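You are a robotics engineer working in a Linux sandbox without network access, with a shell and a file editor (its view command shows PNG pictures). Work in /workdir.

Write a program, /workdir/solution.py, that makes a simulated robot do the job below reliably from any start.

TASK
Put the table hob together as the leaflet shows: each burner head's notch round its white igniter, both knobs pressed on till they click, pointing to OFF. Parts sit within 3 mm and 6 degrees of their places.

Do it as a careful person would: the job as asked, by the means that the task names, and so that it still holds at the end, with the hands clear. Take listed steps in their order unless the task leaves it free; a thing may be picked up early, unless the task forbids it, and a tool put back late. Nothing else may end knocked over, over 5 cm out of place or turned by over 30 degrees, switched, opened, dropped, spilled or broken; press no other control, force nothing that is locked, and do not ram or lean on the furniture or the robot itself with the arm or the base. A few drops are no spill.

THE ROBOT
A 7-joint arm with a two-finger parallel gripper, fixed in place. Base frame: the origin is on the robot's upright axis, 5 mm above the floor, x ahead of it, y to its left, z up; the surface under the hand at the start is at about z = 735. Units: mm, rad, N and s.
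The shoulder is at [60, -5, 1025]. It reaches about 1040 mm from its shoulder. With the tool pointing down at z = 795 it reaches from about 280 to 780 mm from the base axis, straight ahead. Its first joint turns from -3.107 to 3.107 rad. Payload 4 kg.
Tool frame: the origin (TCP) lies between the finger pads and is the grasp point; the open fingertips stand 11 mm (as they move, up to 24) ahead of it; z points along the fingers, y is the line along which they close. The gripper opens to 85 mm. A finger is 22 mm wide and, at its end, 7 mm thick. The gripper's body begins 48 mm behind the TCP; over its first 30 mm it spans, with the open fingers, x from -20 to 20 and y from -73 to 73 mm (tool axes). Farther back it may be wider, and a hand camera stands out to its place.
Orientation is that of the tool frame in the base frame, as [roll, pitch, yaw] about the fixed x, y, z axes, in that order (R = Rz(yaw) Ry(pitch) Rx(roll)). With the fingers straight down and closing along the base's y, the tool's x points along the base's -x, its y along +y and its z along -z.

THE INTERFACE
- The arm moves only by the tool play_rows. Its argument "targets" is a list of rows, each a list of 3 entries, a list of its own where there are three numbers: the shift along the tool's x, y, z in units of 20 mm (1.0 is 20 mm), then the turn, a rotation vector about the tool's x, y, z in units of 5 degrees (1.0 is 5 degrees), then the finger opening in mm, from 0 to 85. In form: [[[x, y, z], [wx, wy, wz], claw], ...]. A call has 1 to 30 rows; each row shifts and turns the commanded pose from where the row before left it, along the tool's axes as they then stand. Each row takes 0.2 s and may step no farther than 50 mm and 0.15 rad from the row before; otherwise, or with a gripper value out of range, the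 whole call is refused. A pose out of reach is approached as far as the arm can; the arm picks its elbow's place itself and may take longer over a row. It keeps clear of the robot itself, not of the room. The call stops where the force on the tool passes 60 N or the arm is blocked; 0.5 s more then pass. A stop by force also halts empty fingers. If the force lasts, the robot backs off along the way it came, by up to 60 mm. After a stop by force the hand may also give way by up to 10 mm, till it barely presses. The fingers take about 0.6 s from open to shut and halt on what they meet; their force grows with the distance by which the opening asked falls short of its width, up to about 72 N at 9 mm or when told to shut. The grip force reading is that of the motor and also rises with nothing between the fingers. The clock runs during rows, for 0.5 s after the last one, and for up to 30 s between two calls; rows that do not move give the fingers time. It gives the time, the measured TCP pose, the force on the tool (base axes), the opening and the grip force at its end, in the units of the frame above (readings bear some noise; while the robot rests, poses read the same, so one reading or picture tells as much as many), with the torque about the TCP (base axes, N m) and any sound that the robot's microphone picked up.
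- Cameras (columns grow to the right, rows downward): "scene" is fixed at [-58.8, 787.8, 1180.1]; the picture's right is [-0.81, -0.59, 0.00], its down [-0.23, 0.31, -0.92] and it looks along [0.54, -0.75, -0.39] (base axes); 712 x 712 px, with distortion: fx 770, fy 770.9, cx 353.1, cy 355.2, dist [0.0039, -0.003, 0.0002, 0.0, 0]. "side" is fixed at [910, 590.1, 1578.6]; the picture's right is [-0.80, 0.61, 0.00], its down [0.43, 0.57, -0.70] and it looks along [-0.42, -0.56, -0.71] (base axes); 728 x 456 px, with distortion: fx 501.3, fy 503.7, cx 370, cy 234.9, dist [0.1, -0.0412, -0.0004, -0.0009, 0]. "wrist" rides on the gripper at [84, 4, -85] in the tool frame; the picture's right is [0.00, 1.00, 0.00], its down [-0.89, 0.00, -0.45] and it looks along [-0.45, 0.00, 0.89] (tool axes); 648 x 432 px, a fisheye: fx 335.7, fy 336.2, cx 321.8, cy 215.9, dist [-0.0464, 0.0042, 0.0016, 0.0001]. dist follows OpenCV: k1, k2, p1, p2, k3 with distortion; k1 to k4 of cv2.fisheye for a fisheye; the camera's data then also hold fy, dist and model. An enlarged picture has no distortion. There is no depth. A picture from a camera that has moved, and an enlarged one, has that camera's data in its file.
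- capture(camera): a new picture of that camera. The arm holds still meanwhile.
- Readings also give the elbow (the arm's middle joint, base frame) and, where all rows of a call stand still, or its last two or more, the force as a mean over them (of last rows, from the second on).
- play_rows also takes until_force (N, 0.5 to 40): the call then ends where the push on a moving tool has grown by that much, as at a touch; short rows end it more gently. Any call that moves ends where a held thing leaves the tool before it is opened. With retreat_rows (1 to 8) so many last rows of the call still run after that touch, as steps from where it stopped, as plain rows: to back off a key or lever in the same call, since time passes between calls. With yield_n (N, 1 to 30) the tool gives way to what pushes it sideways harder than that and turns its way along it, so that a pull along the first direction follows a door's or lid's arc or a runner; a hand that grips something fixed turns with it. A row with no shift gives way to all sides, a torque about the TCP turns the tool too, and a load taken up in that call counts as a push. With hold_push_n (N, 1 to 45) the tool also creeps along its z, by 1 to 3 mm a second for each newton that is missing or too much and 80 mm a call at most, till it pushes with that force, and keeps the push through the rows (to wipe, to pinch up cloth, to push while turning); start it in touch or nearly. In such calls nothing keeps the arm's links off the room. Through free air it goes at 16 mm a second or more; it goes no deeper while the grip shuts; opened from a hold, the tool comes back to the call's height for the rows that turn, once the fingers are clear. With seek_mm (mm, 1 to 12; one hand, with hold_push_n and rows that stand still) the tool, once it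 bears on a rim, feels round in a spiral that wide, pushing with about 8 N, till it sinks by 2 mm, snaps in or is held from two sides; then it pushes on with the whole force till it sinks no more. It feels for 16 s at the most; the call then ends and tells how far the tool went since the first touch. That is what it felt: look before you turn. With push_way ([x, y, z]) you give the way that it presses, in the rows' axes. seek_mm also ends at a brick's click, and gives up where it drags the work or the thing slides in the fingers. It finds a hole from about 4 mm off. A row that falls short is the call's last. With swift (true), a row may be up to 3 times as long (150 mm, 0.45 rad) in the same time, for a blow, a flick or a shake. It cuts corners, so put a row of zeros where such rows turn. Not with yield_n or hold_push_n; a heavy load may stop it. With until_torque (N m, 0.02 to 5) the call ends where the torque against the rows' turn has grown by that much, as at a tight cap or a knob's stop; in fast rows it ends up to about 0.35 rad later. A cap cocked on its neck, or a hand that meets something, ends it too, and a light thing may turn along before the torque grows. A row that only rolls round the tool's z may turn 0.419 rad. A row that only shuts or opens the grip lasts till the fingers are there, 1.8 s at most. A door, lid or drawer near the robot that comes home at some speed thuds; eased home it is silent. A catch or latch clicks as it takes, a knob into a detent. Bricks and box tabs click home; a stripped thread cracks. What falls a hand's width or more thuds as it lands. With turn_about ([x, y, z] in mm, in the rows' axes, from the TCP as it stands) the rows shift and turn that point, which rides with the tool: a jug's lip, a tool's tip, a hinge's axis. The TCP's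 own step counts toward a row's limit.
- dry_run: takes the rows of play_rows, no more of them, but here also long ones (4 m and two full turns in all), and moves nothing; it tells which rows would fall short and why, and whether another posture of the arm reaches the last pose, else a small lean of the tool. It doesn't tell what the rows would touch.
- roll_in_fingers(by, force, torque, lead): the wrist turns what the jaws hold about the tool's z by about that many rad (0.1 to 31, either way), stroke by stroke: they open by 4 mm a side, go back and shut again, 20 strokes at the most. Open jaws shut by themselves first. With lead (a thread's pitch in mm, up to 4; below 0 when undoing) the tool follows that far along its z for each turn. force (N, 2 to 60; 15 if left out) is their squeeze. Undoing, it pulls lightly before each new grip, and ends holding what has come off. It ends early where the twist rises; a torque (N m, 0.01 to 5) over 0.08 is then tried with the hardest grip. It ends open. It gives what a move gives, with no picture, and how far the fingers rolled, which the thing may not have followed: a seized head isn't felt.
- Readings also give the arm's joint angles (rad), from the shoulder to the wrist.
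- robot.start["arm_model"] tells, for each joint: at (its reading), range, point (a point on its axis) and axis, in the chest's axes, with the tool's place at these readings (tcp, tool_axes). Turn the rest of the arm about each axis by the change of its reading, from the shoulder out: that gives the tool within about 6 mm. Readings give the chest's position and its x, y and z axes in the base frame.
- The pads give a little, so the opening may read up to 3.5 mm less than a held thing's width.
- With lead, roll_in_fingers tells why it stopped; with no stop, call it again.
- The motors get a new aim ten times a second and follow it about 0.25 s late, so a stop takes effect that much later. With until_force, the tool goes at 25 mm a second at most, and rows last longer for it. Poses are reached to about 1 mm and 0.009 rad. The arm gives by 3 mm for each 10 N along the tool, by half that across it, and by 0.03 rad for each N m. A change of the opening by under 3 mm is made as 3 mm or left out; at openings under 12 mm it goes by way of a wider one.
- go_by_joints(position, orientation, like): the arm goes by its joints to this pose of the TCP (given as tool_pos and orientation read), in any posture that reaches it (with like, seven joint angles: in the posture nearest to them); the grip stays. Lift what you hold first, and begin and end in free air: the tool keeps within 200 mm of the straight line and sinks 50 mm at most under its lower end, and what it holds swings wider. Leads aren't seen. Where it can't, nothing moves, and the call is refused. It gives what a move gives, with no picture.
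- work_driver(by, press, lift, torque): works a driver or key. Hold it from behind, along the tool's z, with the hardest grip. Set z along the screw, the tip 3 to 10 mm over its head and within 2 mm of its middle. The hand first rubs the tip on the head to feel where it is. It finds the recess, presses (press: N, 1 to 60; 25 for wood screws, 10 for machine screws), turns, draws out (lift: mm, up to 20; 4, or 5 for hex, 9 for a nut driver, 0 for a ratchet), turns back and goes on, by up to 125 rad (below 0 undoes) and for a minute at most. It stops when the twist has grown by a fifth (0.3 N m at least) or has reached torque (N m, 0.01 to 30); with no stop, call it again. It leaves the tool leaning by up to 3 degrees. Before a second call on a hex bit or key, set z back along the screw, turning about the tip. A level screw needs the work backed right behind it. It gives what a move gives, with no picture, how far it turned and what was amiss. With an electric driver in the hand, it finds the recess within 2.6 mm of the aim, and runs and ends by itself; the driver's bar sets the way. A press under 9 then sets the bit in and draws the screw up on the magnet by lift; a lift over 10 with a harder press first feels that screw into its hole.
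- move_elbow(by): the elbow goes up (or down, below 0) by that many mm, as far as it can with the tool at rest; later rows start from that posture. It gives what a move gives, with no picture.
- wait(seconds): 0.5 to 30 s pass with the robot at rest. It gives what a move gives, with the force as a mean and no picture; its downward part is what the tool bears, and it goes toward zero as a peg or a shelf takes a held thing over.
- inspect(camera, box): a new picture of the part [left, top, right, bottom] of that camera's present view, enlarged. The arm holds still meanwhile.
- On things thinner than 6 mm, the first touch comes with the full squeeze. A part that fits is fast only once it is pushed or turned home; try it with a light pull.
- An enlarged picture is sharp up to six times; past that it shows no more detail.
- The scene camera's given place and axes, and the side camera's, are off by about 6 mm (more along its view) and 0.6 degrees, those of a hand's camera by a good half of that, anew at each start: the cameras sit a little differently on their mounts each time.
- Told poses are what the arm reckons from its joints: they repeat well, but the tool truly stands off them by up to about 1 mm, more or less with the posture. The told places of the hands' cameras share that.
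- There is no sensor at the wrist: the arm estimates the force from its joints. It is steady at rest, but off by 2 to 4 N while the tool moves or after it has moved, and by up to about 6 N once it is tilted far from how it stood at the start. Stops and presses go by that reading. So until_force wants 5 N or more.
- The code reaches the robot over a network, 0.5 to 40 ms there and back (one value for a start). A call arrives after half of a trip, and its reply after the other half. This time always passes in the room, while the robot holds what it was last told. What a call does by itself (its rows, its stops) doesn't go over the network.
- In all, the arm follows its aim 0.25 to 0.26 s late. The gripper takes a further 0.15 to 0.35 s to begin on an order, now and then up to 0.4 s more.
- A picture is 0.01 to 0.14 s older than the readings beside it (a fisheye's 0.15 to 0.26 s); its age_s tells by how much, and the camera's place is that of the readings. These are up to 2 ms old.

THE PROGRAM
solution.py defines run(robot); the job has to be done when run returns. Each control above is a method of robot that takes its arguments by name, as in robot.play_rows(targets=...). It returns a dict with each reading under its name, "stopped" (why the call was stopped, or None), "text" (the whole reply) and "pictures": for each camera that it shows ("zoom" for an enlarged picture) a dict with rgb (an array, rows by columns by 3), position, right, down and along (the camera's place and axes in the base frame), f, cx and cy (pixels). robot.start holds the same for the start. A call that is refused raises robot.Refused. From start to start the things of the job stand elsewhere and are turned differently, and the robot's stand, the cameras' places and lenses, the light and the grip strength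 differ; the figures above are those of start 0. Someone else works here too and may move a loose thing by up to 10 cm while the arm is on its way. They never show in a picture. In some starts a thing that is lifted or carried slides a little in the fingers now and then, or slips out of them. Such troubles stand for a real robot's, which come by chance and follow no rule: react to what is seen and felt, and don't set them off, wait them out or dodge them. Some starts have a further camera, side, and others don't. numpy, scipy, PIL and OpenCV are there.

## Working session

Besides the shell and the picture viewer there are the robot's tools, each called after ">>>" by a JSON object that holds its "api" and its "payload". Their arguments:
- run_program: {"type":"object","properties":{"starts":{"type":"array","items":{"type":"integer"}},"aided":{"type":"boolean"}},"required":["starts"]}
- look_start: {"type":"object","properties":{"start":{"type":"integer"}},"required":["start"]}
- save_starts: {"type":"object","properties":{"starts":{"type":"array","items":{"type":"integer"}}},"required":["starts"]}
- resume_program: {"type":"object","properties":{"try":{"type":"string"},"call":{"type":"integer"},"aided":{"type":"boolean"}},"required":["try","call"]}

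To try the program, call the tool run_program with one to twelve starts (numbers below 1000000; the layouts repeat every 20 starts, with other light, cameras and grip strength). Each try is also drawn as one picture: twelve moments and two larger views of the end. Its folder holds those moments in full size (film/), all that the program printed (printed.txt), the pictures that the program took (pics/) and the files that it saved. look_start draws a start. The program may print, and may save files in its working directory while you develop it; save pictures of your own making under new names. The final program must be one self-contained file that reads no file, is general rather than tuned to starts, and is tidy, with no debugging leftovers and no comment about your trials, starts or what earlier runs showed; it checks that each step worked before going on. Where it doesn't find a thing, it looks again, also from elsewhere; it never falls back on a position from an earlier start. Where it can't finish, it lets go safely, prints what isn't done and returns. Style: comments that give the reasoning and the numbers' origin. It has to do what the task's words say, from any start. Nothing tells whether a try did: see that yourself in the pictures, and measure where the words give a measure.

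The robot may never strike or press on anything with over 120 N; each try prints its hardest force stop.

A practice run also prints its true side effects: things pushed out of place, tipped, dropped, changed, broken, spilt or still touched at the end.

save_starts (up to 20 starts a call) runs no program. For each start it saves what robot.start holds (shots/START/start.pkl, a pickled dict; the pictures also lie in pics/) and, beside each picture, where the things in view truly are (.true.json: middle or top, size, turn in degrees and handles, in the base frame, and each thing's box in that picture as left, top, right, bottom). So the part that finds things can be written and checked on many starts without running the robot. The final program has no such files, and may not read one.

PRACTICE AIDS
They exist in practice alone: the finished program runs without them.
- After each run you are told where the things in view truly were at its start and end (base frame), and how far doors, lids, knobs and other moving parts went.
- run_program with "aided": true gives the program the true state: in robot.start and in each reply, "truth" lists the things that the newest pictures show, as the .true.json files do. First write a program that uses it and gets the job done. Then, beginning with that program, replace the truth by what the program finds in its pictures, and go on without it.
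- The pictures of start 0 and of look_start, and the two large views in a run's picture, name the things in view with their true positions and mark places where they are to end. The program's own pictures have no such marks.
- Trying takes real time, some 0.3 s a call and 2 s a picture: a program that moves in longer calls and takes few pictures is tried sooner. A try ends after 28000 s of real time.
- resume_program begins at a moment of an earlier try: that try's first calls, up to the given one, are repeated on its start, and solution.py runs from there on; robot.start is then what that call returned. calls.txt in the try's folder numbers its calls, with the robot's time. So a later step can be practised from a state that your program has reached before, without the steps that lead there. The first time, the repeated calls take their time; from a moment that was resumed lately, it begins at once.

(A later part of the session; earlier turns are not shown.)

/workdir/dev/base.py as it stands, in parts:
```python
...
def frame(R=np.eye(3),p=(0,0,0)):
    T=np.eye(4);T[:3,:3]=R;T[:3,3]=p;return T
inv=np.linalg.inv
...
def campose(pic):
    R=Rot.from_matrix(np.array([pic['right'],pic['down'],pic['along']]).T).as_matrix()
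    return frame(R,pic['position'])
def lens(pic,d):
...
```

View /workdir/pics/parts.jpg

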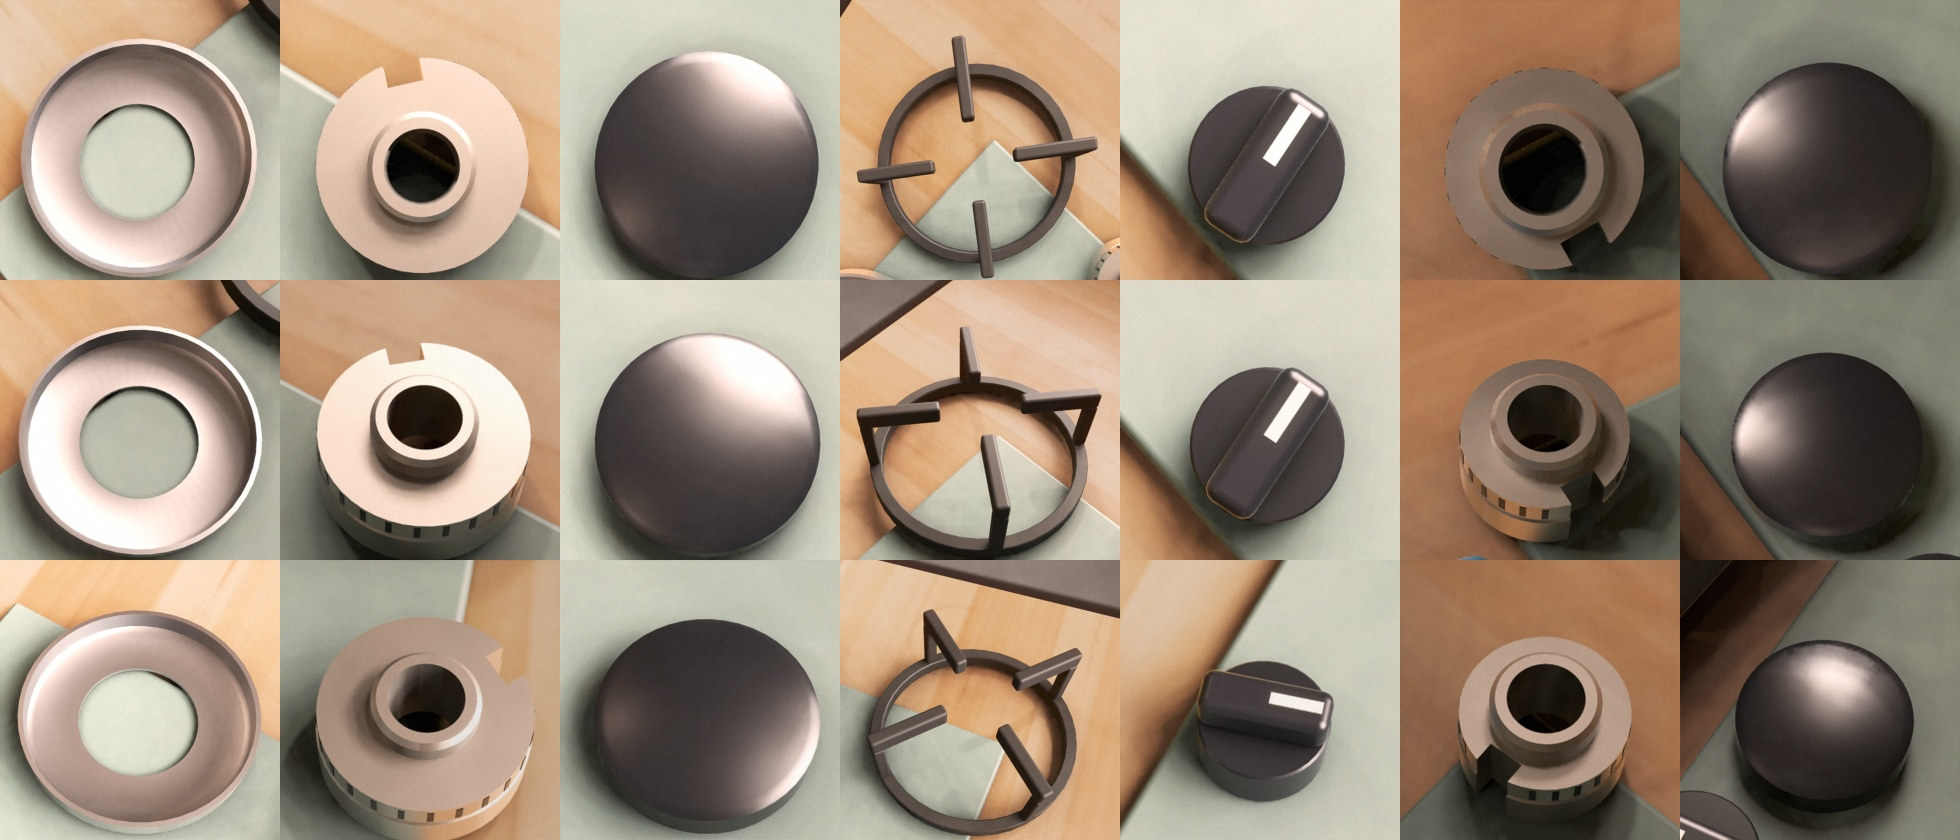

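```bash
cd /workdir/dev; cat > p0_math.py <<'E'
import cv2
import numpy as np
from numpy.linalg import inv, norm
from scipy.spatial.transform import Rotation

UP = np.array([0.0, 0.0, 1.0])


class Trouble(Exception):
    """A step did not work; the message says what was seen or felt."""


# ---------------------------------------------------------------------------
# Poses are 4 x 4 matrices; lengths are in mm and angles in rad.
# ---------------------------------------------------------------------------

def pose(place=(0, 0, 0), turn=(0, 0, 0)):
    T = np.eye(4)
    T[:3, :3] = cv2.Rodrigues(np.array(turn, float))[0]
    T[:3, 3] = place
    return T


def spin(yaw, place=(0, 0, 0)):
    return pose(place, (0, 0, yaw))


def apply(T, points):
    return np.asarray(points, float) @ T[:3, :3].T + T[:3, 3]


def raised(T, by):
    return pose(UP * by) @ T


def turn_of(T):
    return Rotation.from_matrix(T[:3, :3]).as_rotvec()


def yaw_of(T):
    return np.arctan2(T[1, 0], T[0, 0])


def tilt_of(T):
    return np.arccos(np.clip(T[2, 2], -1, 1))


def wrap(angle, period=2 * np.pi):
    return (angle + period / 2) % period - period / 2


def unit(v):
    return v / np.maximum(norm(v, axis=-1, keepdims=True), 1e-9)


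def dot(a, b):
    return np.sum(a * b, axis=-1)


def hand_down(yaw, pitch=0.0, place=(0, 0, 0)):
    """Fingers down, camera side toward yaw; pitch swings the fingers that way."""
    return spin(yaw, place) @ pose(turn=(np.pi, 0, 0)) @ pose(turn=(0, pitch, 0))
E
cat > p1_shape.py <<'E'
from p0_math import *
#<<<


# ---------------------------------------------------------------------------
# Shapes: the edges that a thing shows and the solids with which it hides others
# ---------------------------------------------------------------------------

class Shape:
    """Edge samples (place, tangent, the two faces' normals, rounding) and solids."""

    def __init__(self, step):
        self.step = step    # spacing of the samples
        self.edges = np.zeros((0, 13))
        self.tubes = []     # (x, y, inner radius, outer radius, bottom, top)
        self.boxes = []     # (pose of the middle, half sizes)

    def count(self, length):
        return max(2, int(length / self.step))

    def add(self, places, tangent, face_a, face_b, rounding):
        columns = np.broadcast_arrays(places, tangent, face_a, face_b)
        rows = np.column_stack([*columns, np.full(len(places), rounding)])
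        self.edges = np.vstack([self.edges, rows])

    def line(self, a, b, face_a=UP, face_b=UP, rounding=0.0):
        a, b = np.array(a, float), np.array(b, float)
        n = self.count(norm(b - a))
        self.add(a + np.outer((np.arange(n) + 0.5) / n, b - a), unit(b - a), face_a, face_b, rounding)

    def outline(self, corners):
        for a, b in zip(corners, corners[1:]):
            self.line(a, b)

    def box(self, low, high, rounding=0.0, at=np.eye(4)):
        half = (np.array(high) - low) / 2
        T = at @ pose(low + half)
        self.boxes.append((T, half))
        axes, core = T[:3, :3].T, half - rounding
        for i, j, k in ((0, 1, 2), (1, 2, 0), (2, 0, 1)):
            for a, b in ((1, 1), (1, -1), (-1, 1), (-1, -1)):
                middle = T[:3, 3] + a * core[j] * axes[j] + b * core[k] * axes[k]
                self.line(middle - core[i] * axes[i], middle + core[i] * axes[i],
                          a * axes[j], b * axes[k], rounding)

    def lathe(self, profile, x=0.0, y=0.0):
        """A turned body; the profile (r, z[, rounding]) runs out, up and in again."""
        rz = np.array([p[:2] for p in profile], float)
        faces = unit(np.diff(rz, axis=0)[:, ::-1] * [1, -1])
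        for corner, a, b in zip(profile[1:-1], faces, faces[1:]):
            rounding = corner[2] if len(corner) > 2 else 0.0
            r, z = corner[:2] - rounding * (a + b) / (1 + a @ b)
            t = np.linspace(0, 2 * np.pi, max(12, self.count(2 * np.pi * r)), endpoint=False)
            out = np.column_stack([np.cos(t), np.sin(t), 0 * t])
            self.add(out * r + [x, y, z], np.cross(UP, out),
                     a[0] * out + a[1] * UP, b[0] * out + b[1] * UP, rounding)
        walls = [(a, b) for a, b in zip(rz, rz[1:]) if a[1] != b[1]]
        for a, b in walls:
            if a[0] == b[0] and b[1] > a[1]:
                # A cylinder's sides are four upright edges, rounded by its whole radius.
                for quarter in range(4):
                    axes = spin(quarter * np.pi / 2 + 0.1)[:3, :3].T
                    self.line((x, y, a[1]), (x, y, b[1]), axes[0], axes[1], a[0])
        levels = np.unique(rz[:, 1])
        for bottom, top in zip(levels, levels[1:]):
            z = (bottom + top) / 2
            radii = sorted(a[0] + (b[0] - a[0]) * (z - a[1]) / (b[1] - a[1])
                           for a, b in walls if (a[1] - z) * (b[1] - z) < 0)
            self.tubes.append((x, y, radii[0] if len(radii) > 1 else -9.0, radii[-1], bottom, top))

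    def hides(self, points, eye, grow):
        """Which points' lines of sight pass through the solids, grown by a margin."""
        sight = eye - points + 1e-6
        hidden = np.zeros(len(points), bool)
        for T, half in self.boxes:
            p, d = (points - T[:3, 3]) @ T[:3, :3], sight @ T[:3, :3]
            a, b = (-half - grow - p) / d, (half + grow - p) / d
            enter, leave = np.minimum(a, b).max(1), np.maximum(a, b).min(1)
            hidden |= np.maximum(enter, 0) < np.minimum(leave, 1)
        flat = dot(sight[:, :2], sight[:, :2])
        for x, y, inner, outer, bottom, top in self.tubes:
            if top - bottom + 2 * grow <= 0:
                continue
            ends = (np.array([[bottom - grow], [top + grow]]) - points[:, 2]) / sight[:, 2]
            enter, leave = np.maximum(ends.min(0), 0), np.minimum(ends.max(0), 1)
            p = points[:, :2] - (x, y)
            along = dot(p, sight[:, :2])
            t = np.array([np.clip(-along / flat, enter, leave), enter, leave])
            r = np.sqrt(np.abs(dot(p, p) + 2 * along * t + flat * t * t))
            hidden |= (enter < leave) & (r[0] < outer + grow) & (r.max(0) > inner - grow)
        return hidden

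    def seen_from(self, eye):
        """Places and tangents of the outlines and sharp creases that face the eye."""
        place, tangent, a, b, rounding = np.split(self.edges, [3, 6, 9, 12], axis=1)
        sight = unit(eye - place)
        sees_a, sees_b = dot(a, sight) > 0, dot(b, sight) > 0
        shown = (sees_a != sees_b) | (sees_a & (rounding[:, 0] == 0))
        out = unit(np.cross(tangent, sight))
        out *= np.sign(dot(out, a + b))[:, None]
        place, tangent = (place + rounding * out)[shown], tangent[shown]
        free = ~self.hides(place, eye, -0.35)
        return place[free], tangent[free]

    def distance(self, points):
        """From each point to the nearest solid."""
        gaps = [norm(np.maximum(np.abs((points - T[:3, 3]) @ T[:3, :3]) - half, 0), axis=1)
                for T, half in self.boxes]
        for x, y, inner, outer, bottom, top in self.tubes:
            r, z = norm(points[:, :2] - (x, y), axis=1), points[:, 2]
            gaps.append(np.hypot(r - np.clip(r, inner, outer), z - np.clip(z, bottom, top)))
        return np.min(gaps, axis=0)


class Thing:
    """A shape at a pose, enlarged by a scale."""

    def __init__(self, shape, T, scale=1.0):
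        self.shape, self.T, self.scale = shape, T, scale

    @property
    def place(self):
        return self.T[:3, 3]

    def to_base(self, points):
        return apply(self.T, np.asarray(points, float) * self.scale)

    def to_own(self, points):
        return (points - self.place) @ self.T[:3, :3] / self.scale

    def at(self, T):
        return Thing(self.shape, T, self.scale)

    def changed(self, by):
        """Shifted (0:3) and turned (3:6) in its own axes, and enlarged (6)."""
        return Thing(self.shape, self.T @ pose(by[:3], by[3:6]), self.scale * (1 + by[6]))

    def hides(self, points, eye, grow):
        return self.shape.hides(self.to_own(points), self.to_own(eye), grow)

    def distance(self, points):
        return self.shape.distance(self.to_own(points)) * self.scale


def fingertip(width):
    """How far the tips stand ahead of the TCP: 11 mm open, 24 mm shut, on 57.5 mm links."""
    return np.sqrt(57.5 ** 2 - (width / 2 - 5.5) ** 2) - 33.0


def hand_shape(width):
    """Pads (22 x 7 x 38 mm), links and body of the gripper, in the tool frame."""
    shape, tip = Shape(6.0), fingertip(width)
    for side in (np.eye(4), spin(np.pi)):
        shape.box((-11, width / 2, tip - 38), (11, width / 2 + 7.5, tip), at=side)
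        shape.box((-14, width / 2 + 4, tip - 62), (14, width / 2 + 16, tip - 20), at=side)
        shape.box((-20, 0, -80), (20, width / 2 + 31, tip - 42), at=side)
    shape.box((-38, -62, -140), (38, 62, -78))
    return shape
E
cat > p3_view.py <<'E'
from p1_shape import *
#<<<


# ---------------------------------------------------------------------------
# Pictures, and fitting shapes to their edges
# ---------------------------------------------------------------------------

def camera_pose(picture):
    T = pose(picture["position"])
    axes = np.array([picture["right"], picture["down"], picture["along"]]).T
    T[:3, :3] = Rotation.from_matrix(axes).as_matrix()
    return T


def through_lens(picture, points):
    """Pixels of points given in the camera's frame."""
    x, y, z = np.moveaxis(points, -1, 0)
    if picture.get("model") == "fisheye":
        r = np.maximum(np.hypot(x, y), 1e-9)
        angle = np.arctan2(r, z)
        gain = angle * np.polyval([*picture["dist"][3::-1], 1], angle ** 2) / r
    else:
        # The fixed cameras only give a first bearing, so their slight distortion is left out.
        gain = 1 / np.maximum(z, 1e-3)
    return np.stack([picture["f"] * x * gain + picture["cx"],
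                     picture.get("fy", picture["f"]) * y * gain + picture["cy"]], axis=-1)


def sample(image, pixels):
    return cv2.remap(image, pixels.astype(np.float32), None, cv2.INTER_LINEAR)


class View:
    """A wrist picture with its camera's pose, the hand in it and its edge strengths."""

    def __init__(self, picture, camera, hand):
        self.picture, self.camera, self.hand = picture, camera, hand
        # The root evens out the contrast of edges in shade and in sunlight.
        self.tone = cv2.GaussianBlur(np.sqrt(picture["rgb"].astype(np.float32) + 8), (0, 0), 1.0)
        gx = cv2.Scharr(self.tone, cv2.CV_32F, 1, 0) / 32
        gy = cv2.Scharr(self.tone, cv2.CV_32F, 0, 1) / 32
        self.tensor = np.dstack([dot(gx, gx), dot(gx, gy), dot(gy, gy)])
        # An edge counts half when it is this strong: well over the camera's grain.
        self.faint = 0.06 + 2.0 * np.sqrt(np.median(self.tensor[..., 0] + self.tensor[..., 2]))

    @property
    def eye(self):
        return self.camera[:3, 3]

    def pixels(self, points):
        return through_lens(self.picture, apply(inv(self.camera), points))

    def inside(self, pixels):
        height, width = self.tone.shape[:2]
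        return np.all((pixels > 3) & (pixels < (width - 4, height - 4)), axis=-1)

    def edges_of(self, thing, others=()):
        """The thing's visible edge samples: own places, pixels and normals in the picture."""
        own, tangent = thing.shape.seen_from(thing.to_own(self.eye))
        points = thing.to_base(own)
        pixels = self.pixels(points)
        along = unit(self.pixels(thing.to_base(own + 0.2 * tangent)) - pixels)
        keep = self.inside(pixels) & ~self.hand.hides(points, self.eye, 1.5)
        for other in others:
            keep &= ~other.hides(points, self.eye, -0.35)
        return own[keep], pixels[keep], along[keep, ::-1] * [1, -1]

    def edges_near(self, pixels, normals, reach):
        """Offsets and weights (0 to 1) of the picture's edges along each normal."""
        steps = np.arange(-reach - 1, reach + 2.0)
        g = sample(self.tensor, pixels[:, None] + steps[:, None] * normals[:, None])
        nx, ny = normals[:, :1], normals[:, 1:]
        across = np.maximum(g[..., 0] * nx * nx + 2 * g[..., 1] * nx * ny + g[..., 2] * ny * ny, 0)
        slope = np.sqrt(across)
        before, here, after = slope[:, :-2], slope[:, 1:-1], slope[:, 2:]
        peak = (here > before) & (here >= after)
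        shift = peak * 0.5 * (after - before) / np.maximum(2 * here - before - after, 1e-6)
        # An edge that runs over 22 degrees off the expected way counts for nothing.
        power = np.maximum(across - 6 * (g[..., 0] + g[..., 2] - across), 0)[:, 1:-1]
        return steps[1:-1] + shift, peak * power / (power + self.faint ** 2)


class Match:
    """The picture edges of one view that lie near a thing's expected edges."""

    def __init__(self, view, thing, others, blur):
        self.view = view
        self.own, self.pixels, self.normals = view.edges_of(thing, others)
        if len(self.own):
            depth = apply(inv(view.camera), thing.to_base(self.own))[:, 2].mean()
            self.per_mm = view.picture["f"] / max(depth, 40)
            self.blur = max(blur * self.per_mm, 0.9)
            self.offsets, self.weights = view.edges_near(self.pixels, self.normals,
                                                         np.ceil(3 * self.blur))

    def moved(self, thing, mount=np.eye(4)):
        """How far each sample moves along its normal for another pose of thing or camera."""
        points = apply(inv(self.view.camera @ mount), thing.to_base(self.own))
        return dot(through_lens(self.view.picture, points) - self.pixels, self.normals)

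    def pull(self, moved):
        """For each sample: the offset of the edges that draw it, and how strongly (0 to 1)."""
        w = self.weights * np.exp(-0.5 * ((self.offsets - moved[:, None]) / self.blur) ** 2)
        return dot(w * w, self.offsets) / (dot(w, w) + 1e-12), w.max(1)


def matches_of(thing, views, others, blur):
    found = [Match(view, thing, others, blur) for view in views]
    return [match for match in found if len(match.own)]


def agreement(thing, views, others=(), blur=0.35):
    """The share (0 to 1) of the thing's visible edges that the pictures bear out."""
    pulls = [m.pull(np.zeros(len(m.own)))[1] for m in matches_of(thing, views, others, blur)]
    return sum(p.sum() for p in pulls) / max(sum(len(p) for p in pulls), 40)
E
cat > geo.py <<'E'
"""dev: fit arbitrary parameters (dimensions included)"""
from p3_view import *
import pickle
np.set_printoptions(suppress=True,precision=2,linewidth=200)
def mkview(p,cal=np.eye(4)):
    v=View(p,camera_pose(p)@cal,Thing(hand_shape(p['width']),p['tool'])); v.told=camera_pose(p); return v
class FShape(Shape):
    memo=None
    def count(s,l):
        i=FShape.i; FShape.i+=1
        if i>=len(FShape.memo): FShape.memo.append(Shape.count(s,l))
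        return FShape.memo[i]
def allpts(th,eye):
    place,tangent,a,b,r=np.split(th.shape.edges,[3,6,9,12],axis=1)
    out=unit(np.cross(tangent,unit(th.to_own(eye)-place))); out*=np.sign(dot(out,a+b))[:,None]
    return place+r*out
def gfit(model,P,sig,blurs):
    """model(P)-> list of (view,camera,thing)"""
    FShape.memo=[]
    def M(P): FShape.i=0; return model(P)
    keys=[k for k in P if sig.get(k,0)>0]; P=dict(P); P0=dict(P); S=np.array([sig[k] for k in keys])
    for blur in blurs:
        L=M(P); ms=[];idx=[]
        for v,c,th in L:
            v.camera=c; m=Match(v,th,(),blur); ms.append(m)
            A=allpts(th,v.eye); d={tuple(np.round(a,6)):i for i,a in enumerate(A)}
            idx.append([d[tuple(np.round(a,6))] for a in m.own])
        J=[np.zeros((len(m.own),len(keys))) for m in ms]
        for j,k in enumerate(keys):
            Q=dict(P);Q[k]+=1e-3*S[j]
            for i,(v,c,th) in enumerate(M(Q)):
                if len(idx[i]): J[i][:,j]=dot(through_lens(v.picture,apply(inv(c),th.to_base(allpts(th,v.eye)[idx[i]])))-ms[i].pixels,ms[i].normals).clip(-1,1)/1e-3
        x=np.zeros(len(keys)); x0=np.array([P[k]-P0[k] for k in keys])/S
        for it in range(10):
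            A=np.eye(len(keys));b=-x0
            for m,j in zip(ms,J):
                if not len(m.own): continue
                t,w=m.pull(j@x); w=w/(m.blur*1.5)**2; A=A+j.T@(j*w[:,None]); b=b+j.T@(w*t)
            x=np.linalg.solve(A,b)
        for j,k in enumerate(keys): P[k]+=x[j]*S[j]
    L=M(P)
    for v,c,th in L: v.camera=c
    return P,L
def draw(v,things,size=480,others=()):
    im=cv2.resize(v.picture['rgb'][:,:,::-1],(size,size),interpolation=cv2.INTER_AREA if size<648 else cv2.INTER_CUBIC);k=size/648
    for th in things:
        m=Match(v,th,others,0.35)
        if not len(m.own): continue
        w=m.pull(np.zeros(len(m.own)))[1]
        for p,q in zip(m.pixels,w): cv2.circle(im,tuple(int(a) for a in np.round(((p+.5)*k-.5)*8)),7,(0,255,0) if q>.4 else (0,0,255),-1,cv2.LINE_AA,3)
    return im
def sheet(ims,n,name):
    ims=list(ims)+[ims[0]*0]*(-len(ims)%n)
    cv2.imwrite('/workdir/pics/'+name,np.vstack([np.hstack(ims[i:i+n]) for i in range(0,len(ims),n)]))
def P6(P,n): return pose([P[n+a] for a in 'xyz'],[P[n+a] for a in 'uvw'])
def add6(P,sig,n,t,r):
    for a in 'xyz': P[n+a]=0.;sig[n+a]=t
    for a in 'uvw': P[n+a]=0.;sig[n+a]=r
E
cat > g1.py <<'E'
from geo import *
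from scipy.optimize import least_squares
o=pickle.load(open('../runs/004_start16/views.pkl','rb'))
obs=dict(stud=[('lb0',665,346),('lb1',645,752),('lb3',772,1251)],ign=[('lb0',664,191),('lb1',785,749),('lb3',787,1351)],
  stud2=[('sb0',1257,347),('sb1',1135,870),('sb3',1121,1291)],ign2=[('sb0',1272,233),('sb1',1251,868),('sb3',1179,1359)],
  sp=[('sp0',1668,339),('sp1',1620,801),('sp3',1669,1239)],wash=[('sp0',1683,312),('sp1',1653,764),('sp3',1672,1205)],
  base=[('lb0',693,345),('lb1',645,727),('lb3',762,1187)],off=[('sp0',1645,100),('sp1',1885,702),('sp3',1792,1405)])
H=spin(np.radians(-91),[456,-58,742]);s=386/360
def res(x):
    r=list(x[:3]/4)+list(x[3:6]/.006)
    for i,k in enumerate(obs):
        for n,u,v in obs[k]:
            r+=list(through_lens(o[n],apply(inv(camera_pose(o[n])@pose(x[:3],x[3:6]))@H,s*x[6+3*i:9+3*i]))-np.array([u%480,v%480])*648/480)
    return r
r=least_squares(res,np.r_[np.zeros(6),np.tile([0,0,70.],len(obs))]);print(r.x[:3],r.x[3:6]*1000,r.x[6:].reshape(-1,3),np.std(r.fun))
pickle.dump(r.x,open('/tmp/x.pkl','wb'))
E
python3 g1.py
```

```text
[ 0.68 -2.91  0.56] [ 4.65 -9.82 -4.83] [[-87.92  16.76  80.65]
 [-88.22  41.83  79.54]
 [ 86.78  18.19  81.93]
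 [ 87.27  37.44  80.08]
 [-39.09 -93.46  74.9 ]
 [-39.03 -93.82  61.36]
 [-89.47  17.74  61.97]
 [-46.58 -60.75  59.11]] 1.80037463567106
```

```bash
cd /workdir/dev; cat > g2.py <<'E'
from geo import *
o=pickle.load(open('../runs/004_start16/views.pkl','rb'))
x=pickle.load(open('/tmp/x.pkl','rb'))
names=[n+str(k) for k in range(5) for n in('hob','lb','sb','sp') if n+str(k) in o]
V={n:mkview(o[n]) for n in names}
P=dict(bx=87.5,br=29.5,bh=5.,bc=2.,sr=8.5,sh=24.,sc=1.7,i1=25.,i2=19.3,ir=2.4,ih=23.,px=39.5,py=-110.5,wr=8.,wh=3.,pr=3.,ph=18.,pc=1.,X=180.,y0=-133.,y1=87.,rho=3.)
sig={k:1. for k in P}; sig['X']=0; sig['y0']=sig['y1']=5
add6(P,sig,'h',5,0.01);add6(P,sig,'c',3,0.006)
for k in range(5): add6(P,sig,f'v{k}',0.15,0.0003)
for a,b in zip('xyzuvw',x): P['c'+a]=b
def model(P):
    g=type('G',(),P); sh=FShape(2.)
    for sg,ig in((-1,g.i1),(1,g.i2)):
        sh.lathe([(0,0),(g.br,0),(g.br,g.bh-g.bc),(g.br-g.bc,g.bh),(0,g.bh)],sg*g.bx,0)
        sh.lathe([(0,g.bh),(g.sr,g.bh),(g.sr,g.sh-g.sc),(g.sr-g.sc,g.sh),(0,g.sh)],sg*g.bx,0)
        sh.lathe([(0,g.bh),(g.ir,g.bh),(g.ir,g.ih,0.8),(0,g.ih)],sg*g.bx,ig)
        sh.lathe([(0,0),(g.wr,0),(g.wr,g.wh,0.6),(0,g.wh)],sg*g.px,g.py)
        sh.lathe([(0,g.wh),(g.pr,g.wh),(g.pr,g.ph-g.pc),(g.pr-g.pc,g.ph),(0,g.ph)],sg*g.px,g.py)
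    sh.step=8; sh.box((-g.X,g.y0,-48),(g.X,g.y1,0),g.rho)
    th=Thing(sh,spin(np.radians(-90.6),[456+18.5,-58,742+57*386/360])@P6(P,'h'),386/360)
    return [(V[n],V[n].told@P6(P,'c')@P6(P,'v'+n[-1]),th) for n in names]
P,L=gfit(model,P,sig,[3,2,1.5,1,1,.7,.5,.35,.25,.2])
print({k:round(float(v)*(1000 if k[-1] in 'uvw' else 1),2) for k,v in P.items()}); print(L[0][2].T)
sheet([draw(V[n],[L[0][2]],500) for n in ['hob0','hob2','hob3','lb3','sb1','sp1']],3,'o.jpg')
pickle.dump(P,open('/tmp/P16.pkl','wb'))
E
time python3 g2.py
```

```text
{'bx': 87.88, 'br': 30.9, 'bh': 5.94, 'bc': -0.0, 'sr': 8.96, 'sh': 21.14, 'sc': 0.0, 'i1': 25.19, 'i2': 19.22, 'ir': 2.39, 'ih': 21.64, 'px': 39.94, 'py': -110.88, 'wr': 7.85, 'wh': 3.09, 'pr': 2.94, 'ph': 16.07, 'pc': 0.99, 'X': 180.0, 'y0': -132.93, 'y1': 82.02, 'rho': 3.05, 'hx': 0.24, 'hy': 0.43, 'hz': 1.24, 'hu': -0.7, 'hv': -1.72, 'hw': 1.79, 'cx': -0.56, 'cy': -3.69, 'cz': 0.44, 'cu': 2.94, 'cv': -4.93, 'cw': -1.88, 'v0x': 0.05, 'v0y': 0.03, 'v0z': 0.0, 'v0u': -0.04, 'v0v': 0.04, 'v0w': 0.09, 'v1x': 0.01, 'v1y': -0.12, 'v1z': -0.03, 'v1u': 0.11, 'v1v': -0.03, 'v1w': 0.11, 'v2x': 0.01, 'v2y': 0.04, 'v2z': -0.07, 'v2u': -0.0, 'v2v': 0.08, 'v2w': -0.11, 'v3x': -0.05, 'v3y': 0.04, 'v3z': 0.07, 'v3u': -0.03, 'v3v': -0.02, 'v3w': -0.01, 'v4x': -0.03, 'v4y': -0.0, 'v4z': 0.02, 'v4u': -0.04, 'v4v': -0.05, 'v4w': -0.07}
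[[ -0.01   1.     0.   474.92]
 [ -1.    -0.01   0.   -58.24]
 [  0.    -0.     1.   804.36]
 [  0.     0.     0.     1.  ]]
real	0m9.024s
user	0m10.317s
sys	0m0.256s
```

View /workdir/pics/o.jpg

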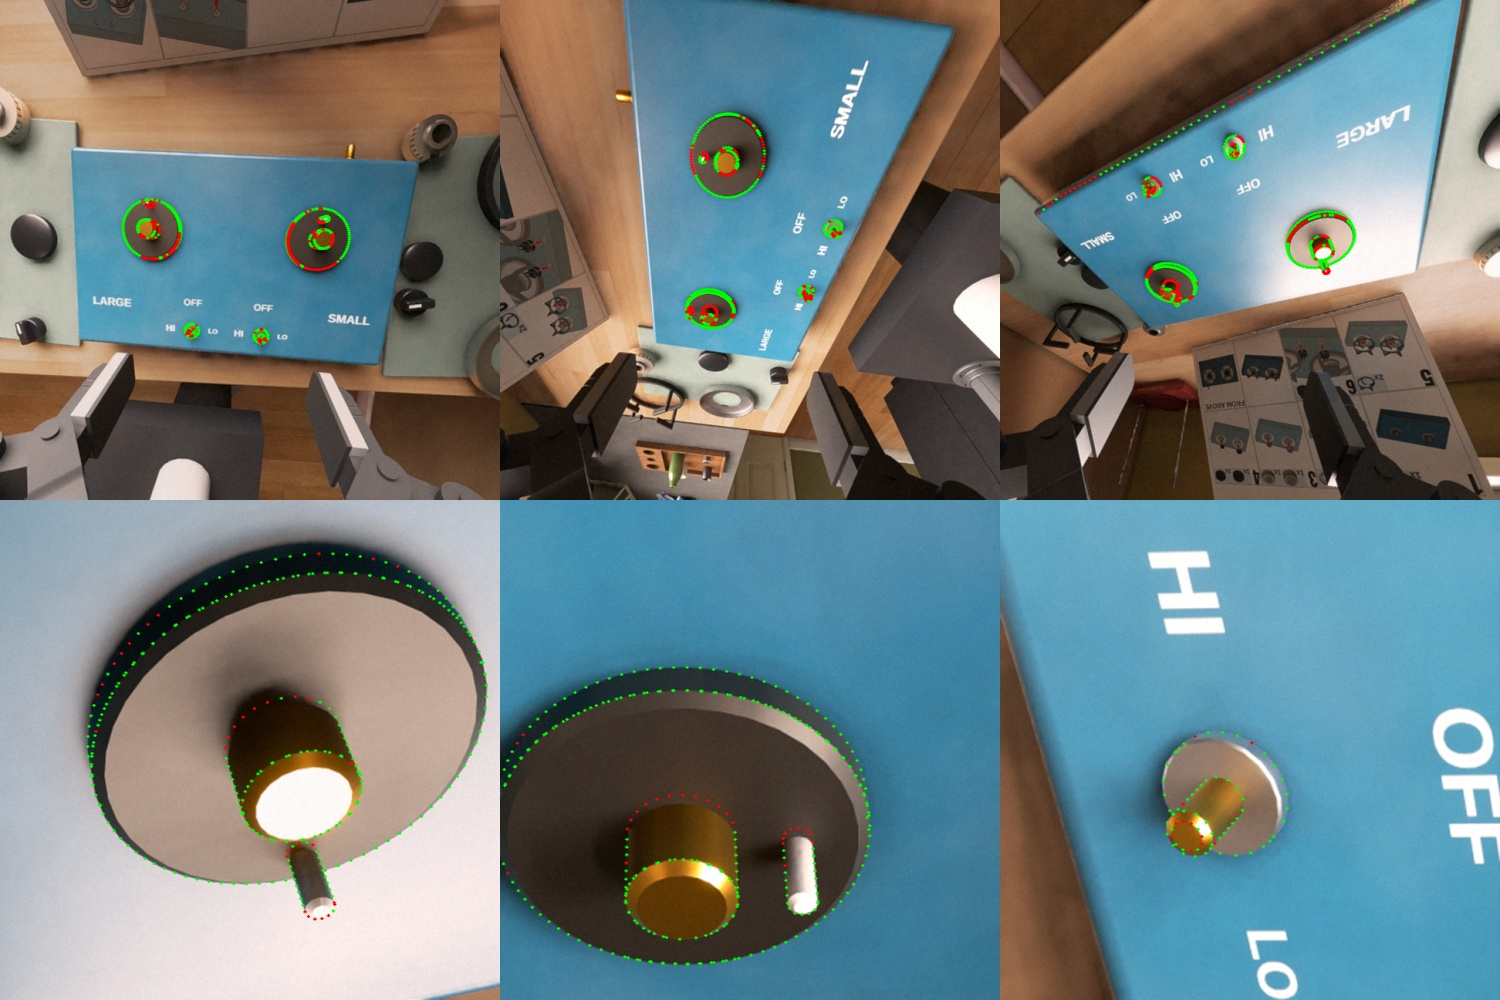

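```bash
cd /workdir/dev; python3 - <<'E'
s=open('p1_shape.py').read()
s=s.replace("""        place, tangent = (place + rounding * out)[shown], tangent[shown]
        free = ~self.hides(place, eye, -0.35)
        return place[free], tangent[free]
""","""        place = place + rounding * out
        # The solids have sharp corners, which stand 0.42 radii proud of a rounded edge.
        proud = place + 0.42 * np.minimum(rounding, 4) * out
        shown[shown] = ~self.hides(proud[shown], eye, -0.35)
        return place[shown], tangent[shown]
""")
open('p1_shape.py','w').write(s)
s=open('g2.py').read()
s=s.replace("def model(P):","P=pickle.load(open('/tmp/P16.pkl','rb'));P.update(bx=88,br=31,bh=8,bc=2,sr=9,sh=23,sc=2,ih=23,y0=-135,y1=85);sig['y0']=sig['y1']=2;sig['X']=2;sig['bx']=0;P['s']=386/360*87.88/88;sig['s']=.01\ndef model(P):").replace("@P6(P,'h'),386/360)","@P6(P,'h'),g.s)").replace("[3,2,1.5,1,1,.7,.5,.35,.25,.2]","[.7,.7,.5,.5,.35,.25,.2]").replace("open('/tmp/P16.pkl','wb')","open('/tmp/P16b.pkl','wb')").replace("1000 if k[-1] in 'uvw'","1000 if k[-1] in 'uvws'")
open('g2.py','w').write(s)
E
python3 g2.py
```

```text
{'bx': 88.0, 'br': 30.94, 'bh': 7.99, 'bc': 2.0, 'sr': 8.97, 'sh': 23.01, 'sc': 1.82, 'i1': 25.23, 'i2': 19.25, 'ir': 2.41, 'ih': 21.65, 'px': 40.01, 'py': -111.0, 'wr': 7.89, 'wh': 2.99, 'pr': 2.95, 'ph': 16.0, 'pc': 0.98, 'X': 180.0, 'y0': -138.39, 'y1': 82.12, 'rho': 6.93, 'hx': 0.24, 'hy': 0.41, 'hz': 1.23, 'hu': -1.35, 'hv': -1.51, 'hw': 1.89, 'cx': -0.51, 'cy': -3.81, 'cz': 0.4, 'cu': 2.52, 'cv': -5.09, 'cw': -2.03, 'v0x': 0.05, 'v0y': 0.04, 'v0z': -0.01, 'v0u': -0.04, 'v0v': 0.0, 'v0w': 0.17, 'v1x': 0.01, 'v1y': -0.13, 'v1z': -0.01, 'v1u': 0.12, 'v1v': -0.01, 'v1w': 0.11, 'v2x': 0.0, 'v2y': 0.05, 'v2z': -0.08, 'v2u': 0.03, 'v2v': 0.1, 'v2w':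 -0.16, 'v3x': -0.04, 'v3y': 0.05, 'v3z': 0.08, 'v3u': -0.04, 'v3v': -0.02, 'v3w': -0.02, 'v4x': -0.03, 'v4y': -0.02, 'v4z': 0.01, 'v4u': -0.08, 'v4v': -0.07, 'v4w': -0.09, 's': 1071.08}
[[ -0.01   1.     0.   474.9 ]
 [ -1.    -0.01   0.   -58.24]
 [  0.    -0.     1.   804.34]
 [  0.     0.     0.     1.  ]]
```

View /workdir/pics/o.jpg

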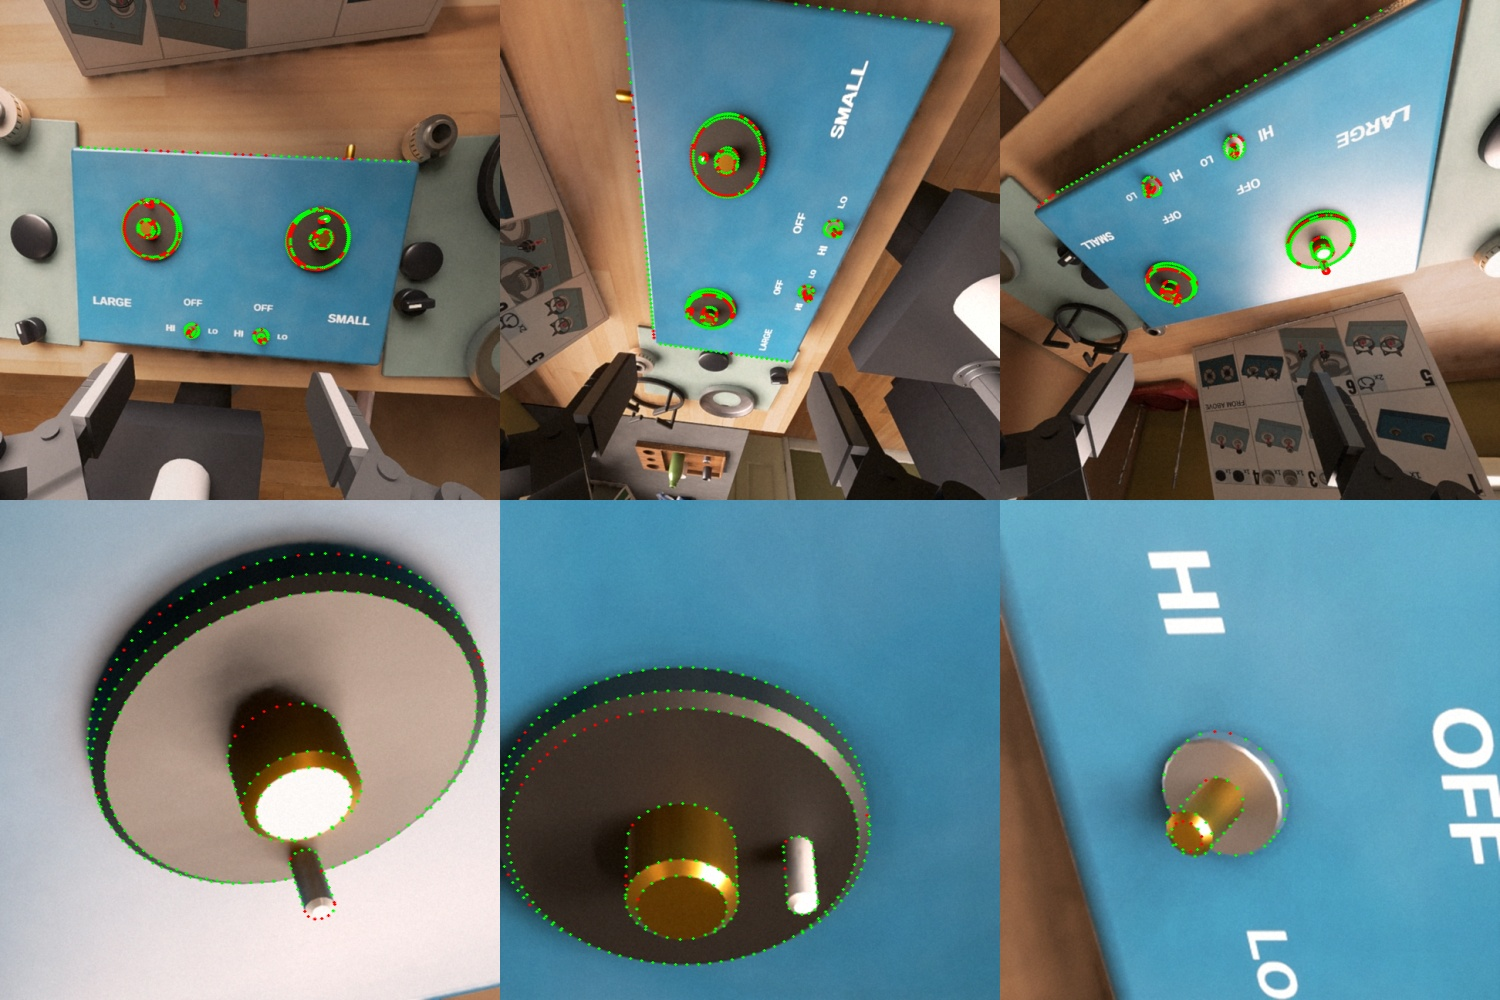

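```bash
cd /workdir/dev; cat > g3.py <<'E'
from geo import *
import sys
o=pickle.load(open('../runs/004_start16/views.pkl','rb'))
Q=pickle.load(open('/tmp/P16b.pkl','rb'));cal=P6(Q,'c');s=Q['s']
def dish(g):
    sh=FShape(3.); sh.lathe([(g.h,0),(g.R,0),(g.R,g.H),(g.r,g.H),(g.r,g.f1),(g.h,g.f0),(g.h,0),(g.h+1,0)]); return sh
def head(g):
    sh=FShape(1.5); sh.lathe([(g.b,0),(g.R,0),(g.R,g.h1),(g.r,g.h1),(g.r,g.h2),(g.B,g.h2),(g.B,g.H-g.c),(g.B-g.c,g.H),(g.b,g.H),(g.b,0)])
    sh.outline([(-g.nw,g.r-.5,g.h2),(-g.nw,g.nd,g.h2),(g.nw,g.nd,g.h2),(g.nw,g.r-.5,g.h2)]); return sh
def cap(g):
    sh=FShape(2.); sh.lathe([(0,0),(g.R,0),(g.R,g.h),(g.R-3,g.h+1.5),(0,11.5)]); sh.edges=sh.edges[sh.edges[:,2]<g.h+1]; return sh
def sup(g):
    sh=FShape(3.); sh.lathe([(g.r,0),(g.R,0),(g.R,g.h),(g.r,g.h),(g.r,0),(g.R,0)])
    for k in range(4):
        A=spin(np.pi/4+k*np.pi/2); sh.box((g.a0,-g.aw,g.az),(g.a1,g.aw,g.H),g.rho,A); sh.box((g.p0,-g.pw,g.h),(g.p1,g.pw,g.az),g.rho,A)
    return sh
def knob(g):
    sh=FShape(1.5); sh.lathe([(0,0),(g.R,0),(g.R,g.h,0.6),(0,g.h)]); sh.box((-g.w,g.y0,g.h-3),(g.w,g.y1,g.H),g.rho)
    sh.outline([(-g.mw,g.m0,g.H),(g.mw,g.m0,g.H),(g.mw,g.m1,g.H),(-g.mw,g.m1,g.H),(-g.mw,g.m0,g.H)]); return sh
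S={'drip dish':(dish,dict(R=61,r=58,H=15,h=32,f0=2,f1=3),[417,375,750.7],0,['H']),
'large burner head':(head,dict(R=27,r=26,h1=12,h2=19,B=12.8,b=9.8,H=26.4,c=1.3,nw=4.5,nd=20.5),[613,249,750.7],-50,['H']),
'small burner head':(head,dict(R=21,r=20,h1=12,h2=19,B=12.8,b=9.8,H=26.4,c=1.3,nw=4.5,nd=14.5),[598,-283,750.7],97,['H']),
'large burner cap':(cap,dict(R=29,h=8),[461,224,750.7],0,[]),
'small burner cap':(cap,dict(R=23,h=8),[457,-305,750.7],0,[]),
'pan support':(sup,dict(R=70,r=63,h=8,a0=24,a1=70,aw=3,az=48,H=57,p0=63,p1=70,pw=3,rho=1.2),[598,400,746.5],4,['H','rho']),
'hob knob':(knob,dict(R=15.7,h=13,w=5,y0=-15.5,y1=17,H=25.2,rho=2,mw=1.3,m0=3,m1=15),[322.5,238,750.7],-77,['H'])}
ims=[]
for n,(f,P,p,yaw,fix) in S.items():
    if len(sys.argv)>1 and not any(a in n for a in sys.argv[1:]): continue
    V=[mkview(o[n+str(k)],cal) for k in range(3)]
    sig={k:1. for k in P if k not in fix}; add6(P,sig,'_',2,0.05 if 'pan' in n else 0.002); sig['_w']=0.05
    for k in range(3): add6(P,sig,f'_{k}',0.03,0.0001)
    def model(P):
        th=Thing(f(type('G',(),P)),spin(np.radians(yaw),p)@P6(P,'_'),s); return [(v,v.told@cal@P6(P,f'_{k}'),th) for k,v in enumerate(V)]
    P,L=gfit(model,P,{k:v for k,v in sig.items() if k[0]=='_'},[3,2,1.5,1] if 'pan' in n else [1.])
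    P,L=gfit(model,P,sig,[1,.7,.7,.5,.5,.35,.25,.2] if 'head' not in n else [.5,.5,.35,.25,.2])
    print(n,{k:round(float(v),2) for k,v in P.items() if k[0]!='_'},L[0][2].place,np.degrees([yaw_of(L[0][2].T),tilt_of(L[0][2].T)]),agreement(L[0][2],V))
    ims+=[draw(v,[L[0][2]],480) for v in V[1:]]
sheet(ims[1::2] if len(ims)>8 else ims,4,'o.jpg')
E
python3 g3.py
```

```text
drip dish {'R': 62.08, 'r': 59.45, 'H': 15.0, 'h': 32.03, 'f0': 2.58, 'f1': 3.9} [416.07 374.57 749.37] [-0.06  0.22] 0.7762073235130127
large burner head {'R': 27.45, 'r': 27.44, 'h1': 17.92, 'h2': 17.95, 'B': 12.43, 'b': 8.52, 'H': 26.4, 'c': 2.0, 'nw': 4.72, 'nd': 21.47} [612.44 248.73 752.31] [-49.75   0.15] 0.6794521073265513
small burner head {'R': 21.44, 'r': 21.42, 'h1': 19.84, 'h2': 19.88, 'B': 12.42, 'b': 9.51, 'H': 26.4, 'c': 0.01, 'nw': 4.73, 'nd': 15.43} [ 597.5  -282.76  750.18] [97.12  0.14] 0.7460926682270919
large burner cap {'R': 28.99, 'h': 8.69} [460.92 223.17 750.71] [-0.    0.13] 0.7234588217186851
small burner cap {'R': 22.97, 'h': 8.82} [ 456.19 -304.96  750.76] [0.   0.05] 0.7113537746771449
pan support {'R': 71.22, 'r': 64.22, 'h': 11.3, 'a0': 24.41, 'a1': 71.28, 'aw': 3.62, 'az': 54.9, 'H': 57.0, 'p0': 64.74, 'p1': 71.49, 'pw': 3.91, 'rho': 1.2} [596.07 398.07 746.54] [3.67 4.51] 0.6862235208863802
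hob knob {'R': 17.0, 'h': 13.64, 'w': 6.07, 'y0': -16.46, 'y1': 16.42, 'H': 25.2, 'rho': 3.35, 'mw': 1.6, 'm0': 1.02, 'm1': 14.15} [322.73 237.17 751.18] [-76.98   0.08] 0.8237394760449842
```

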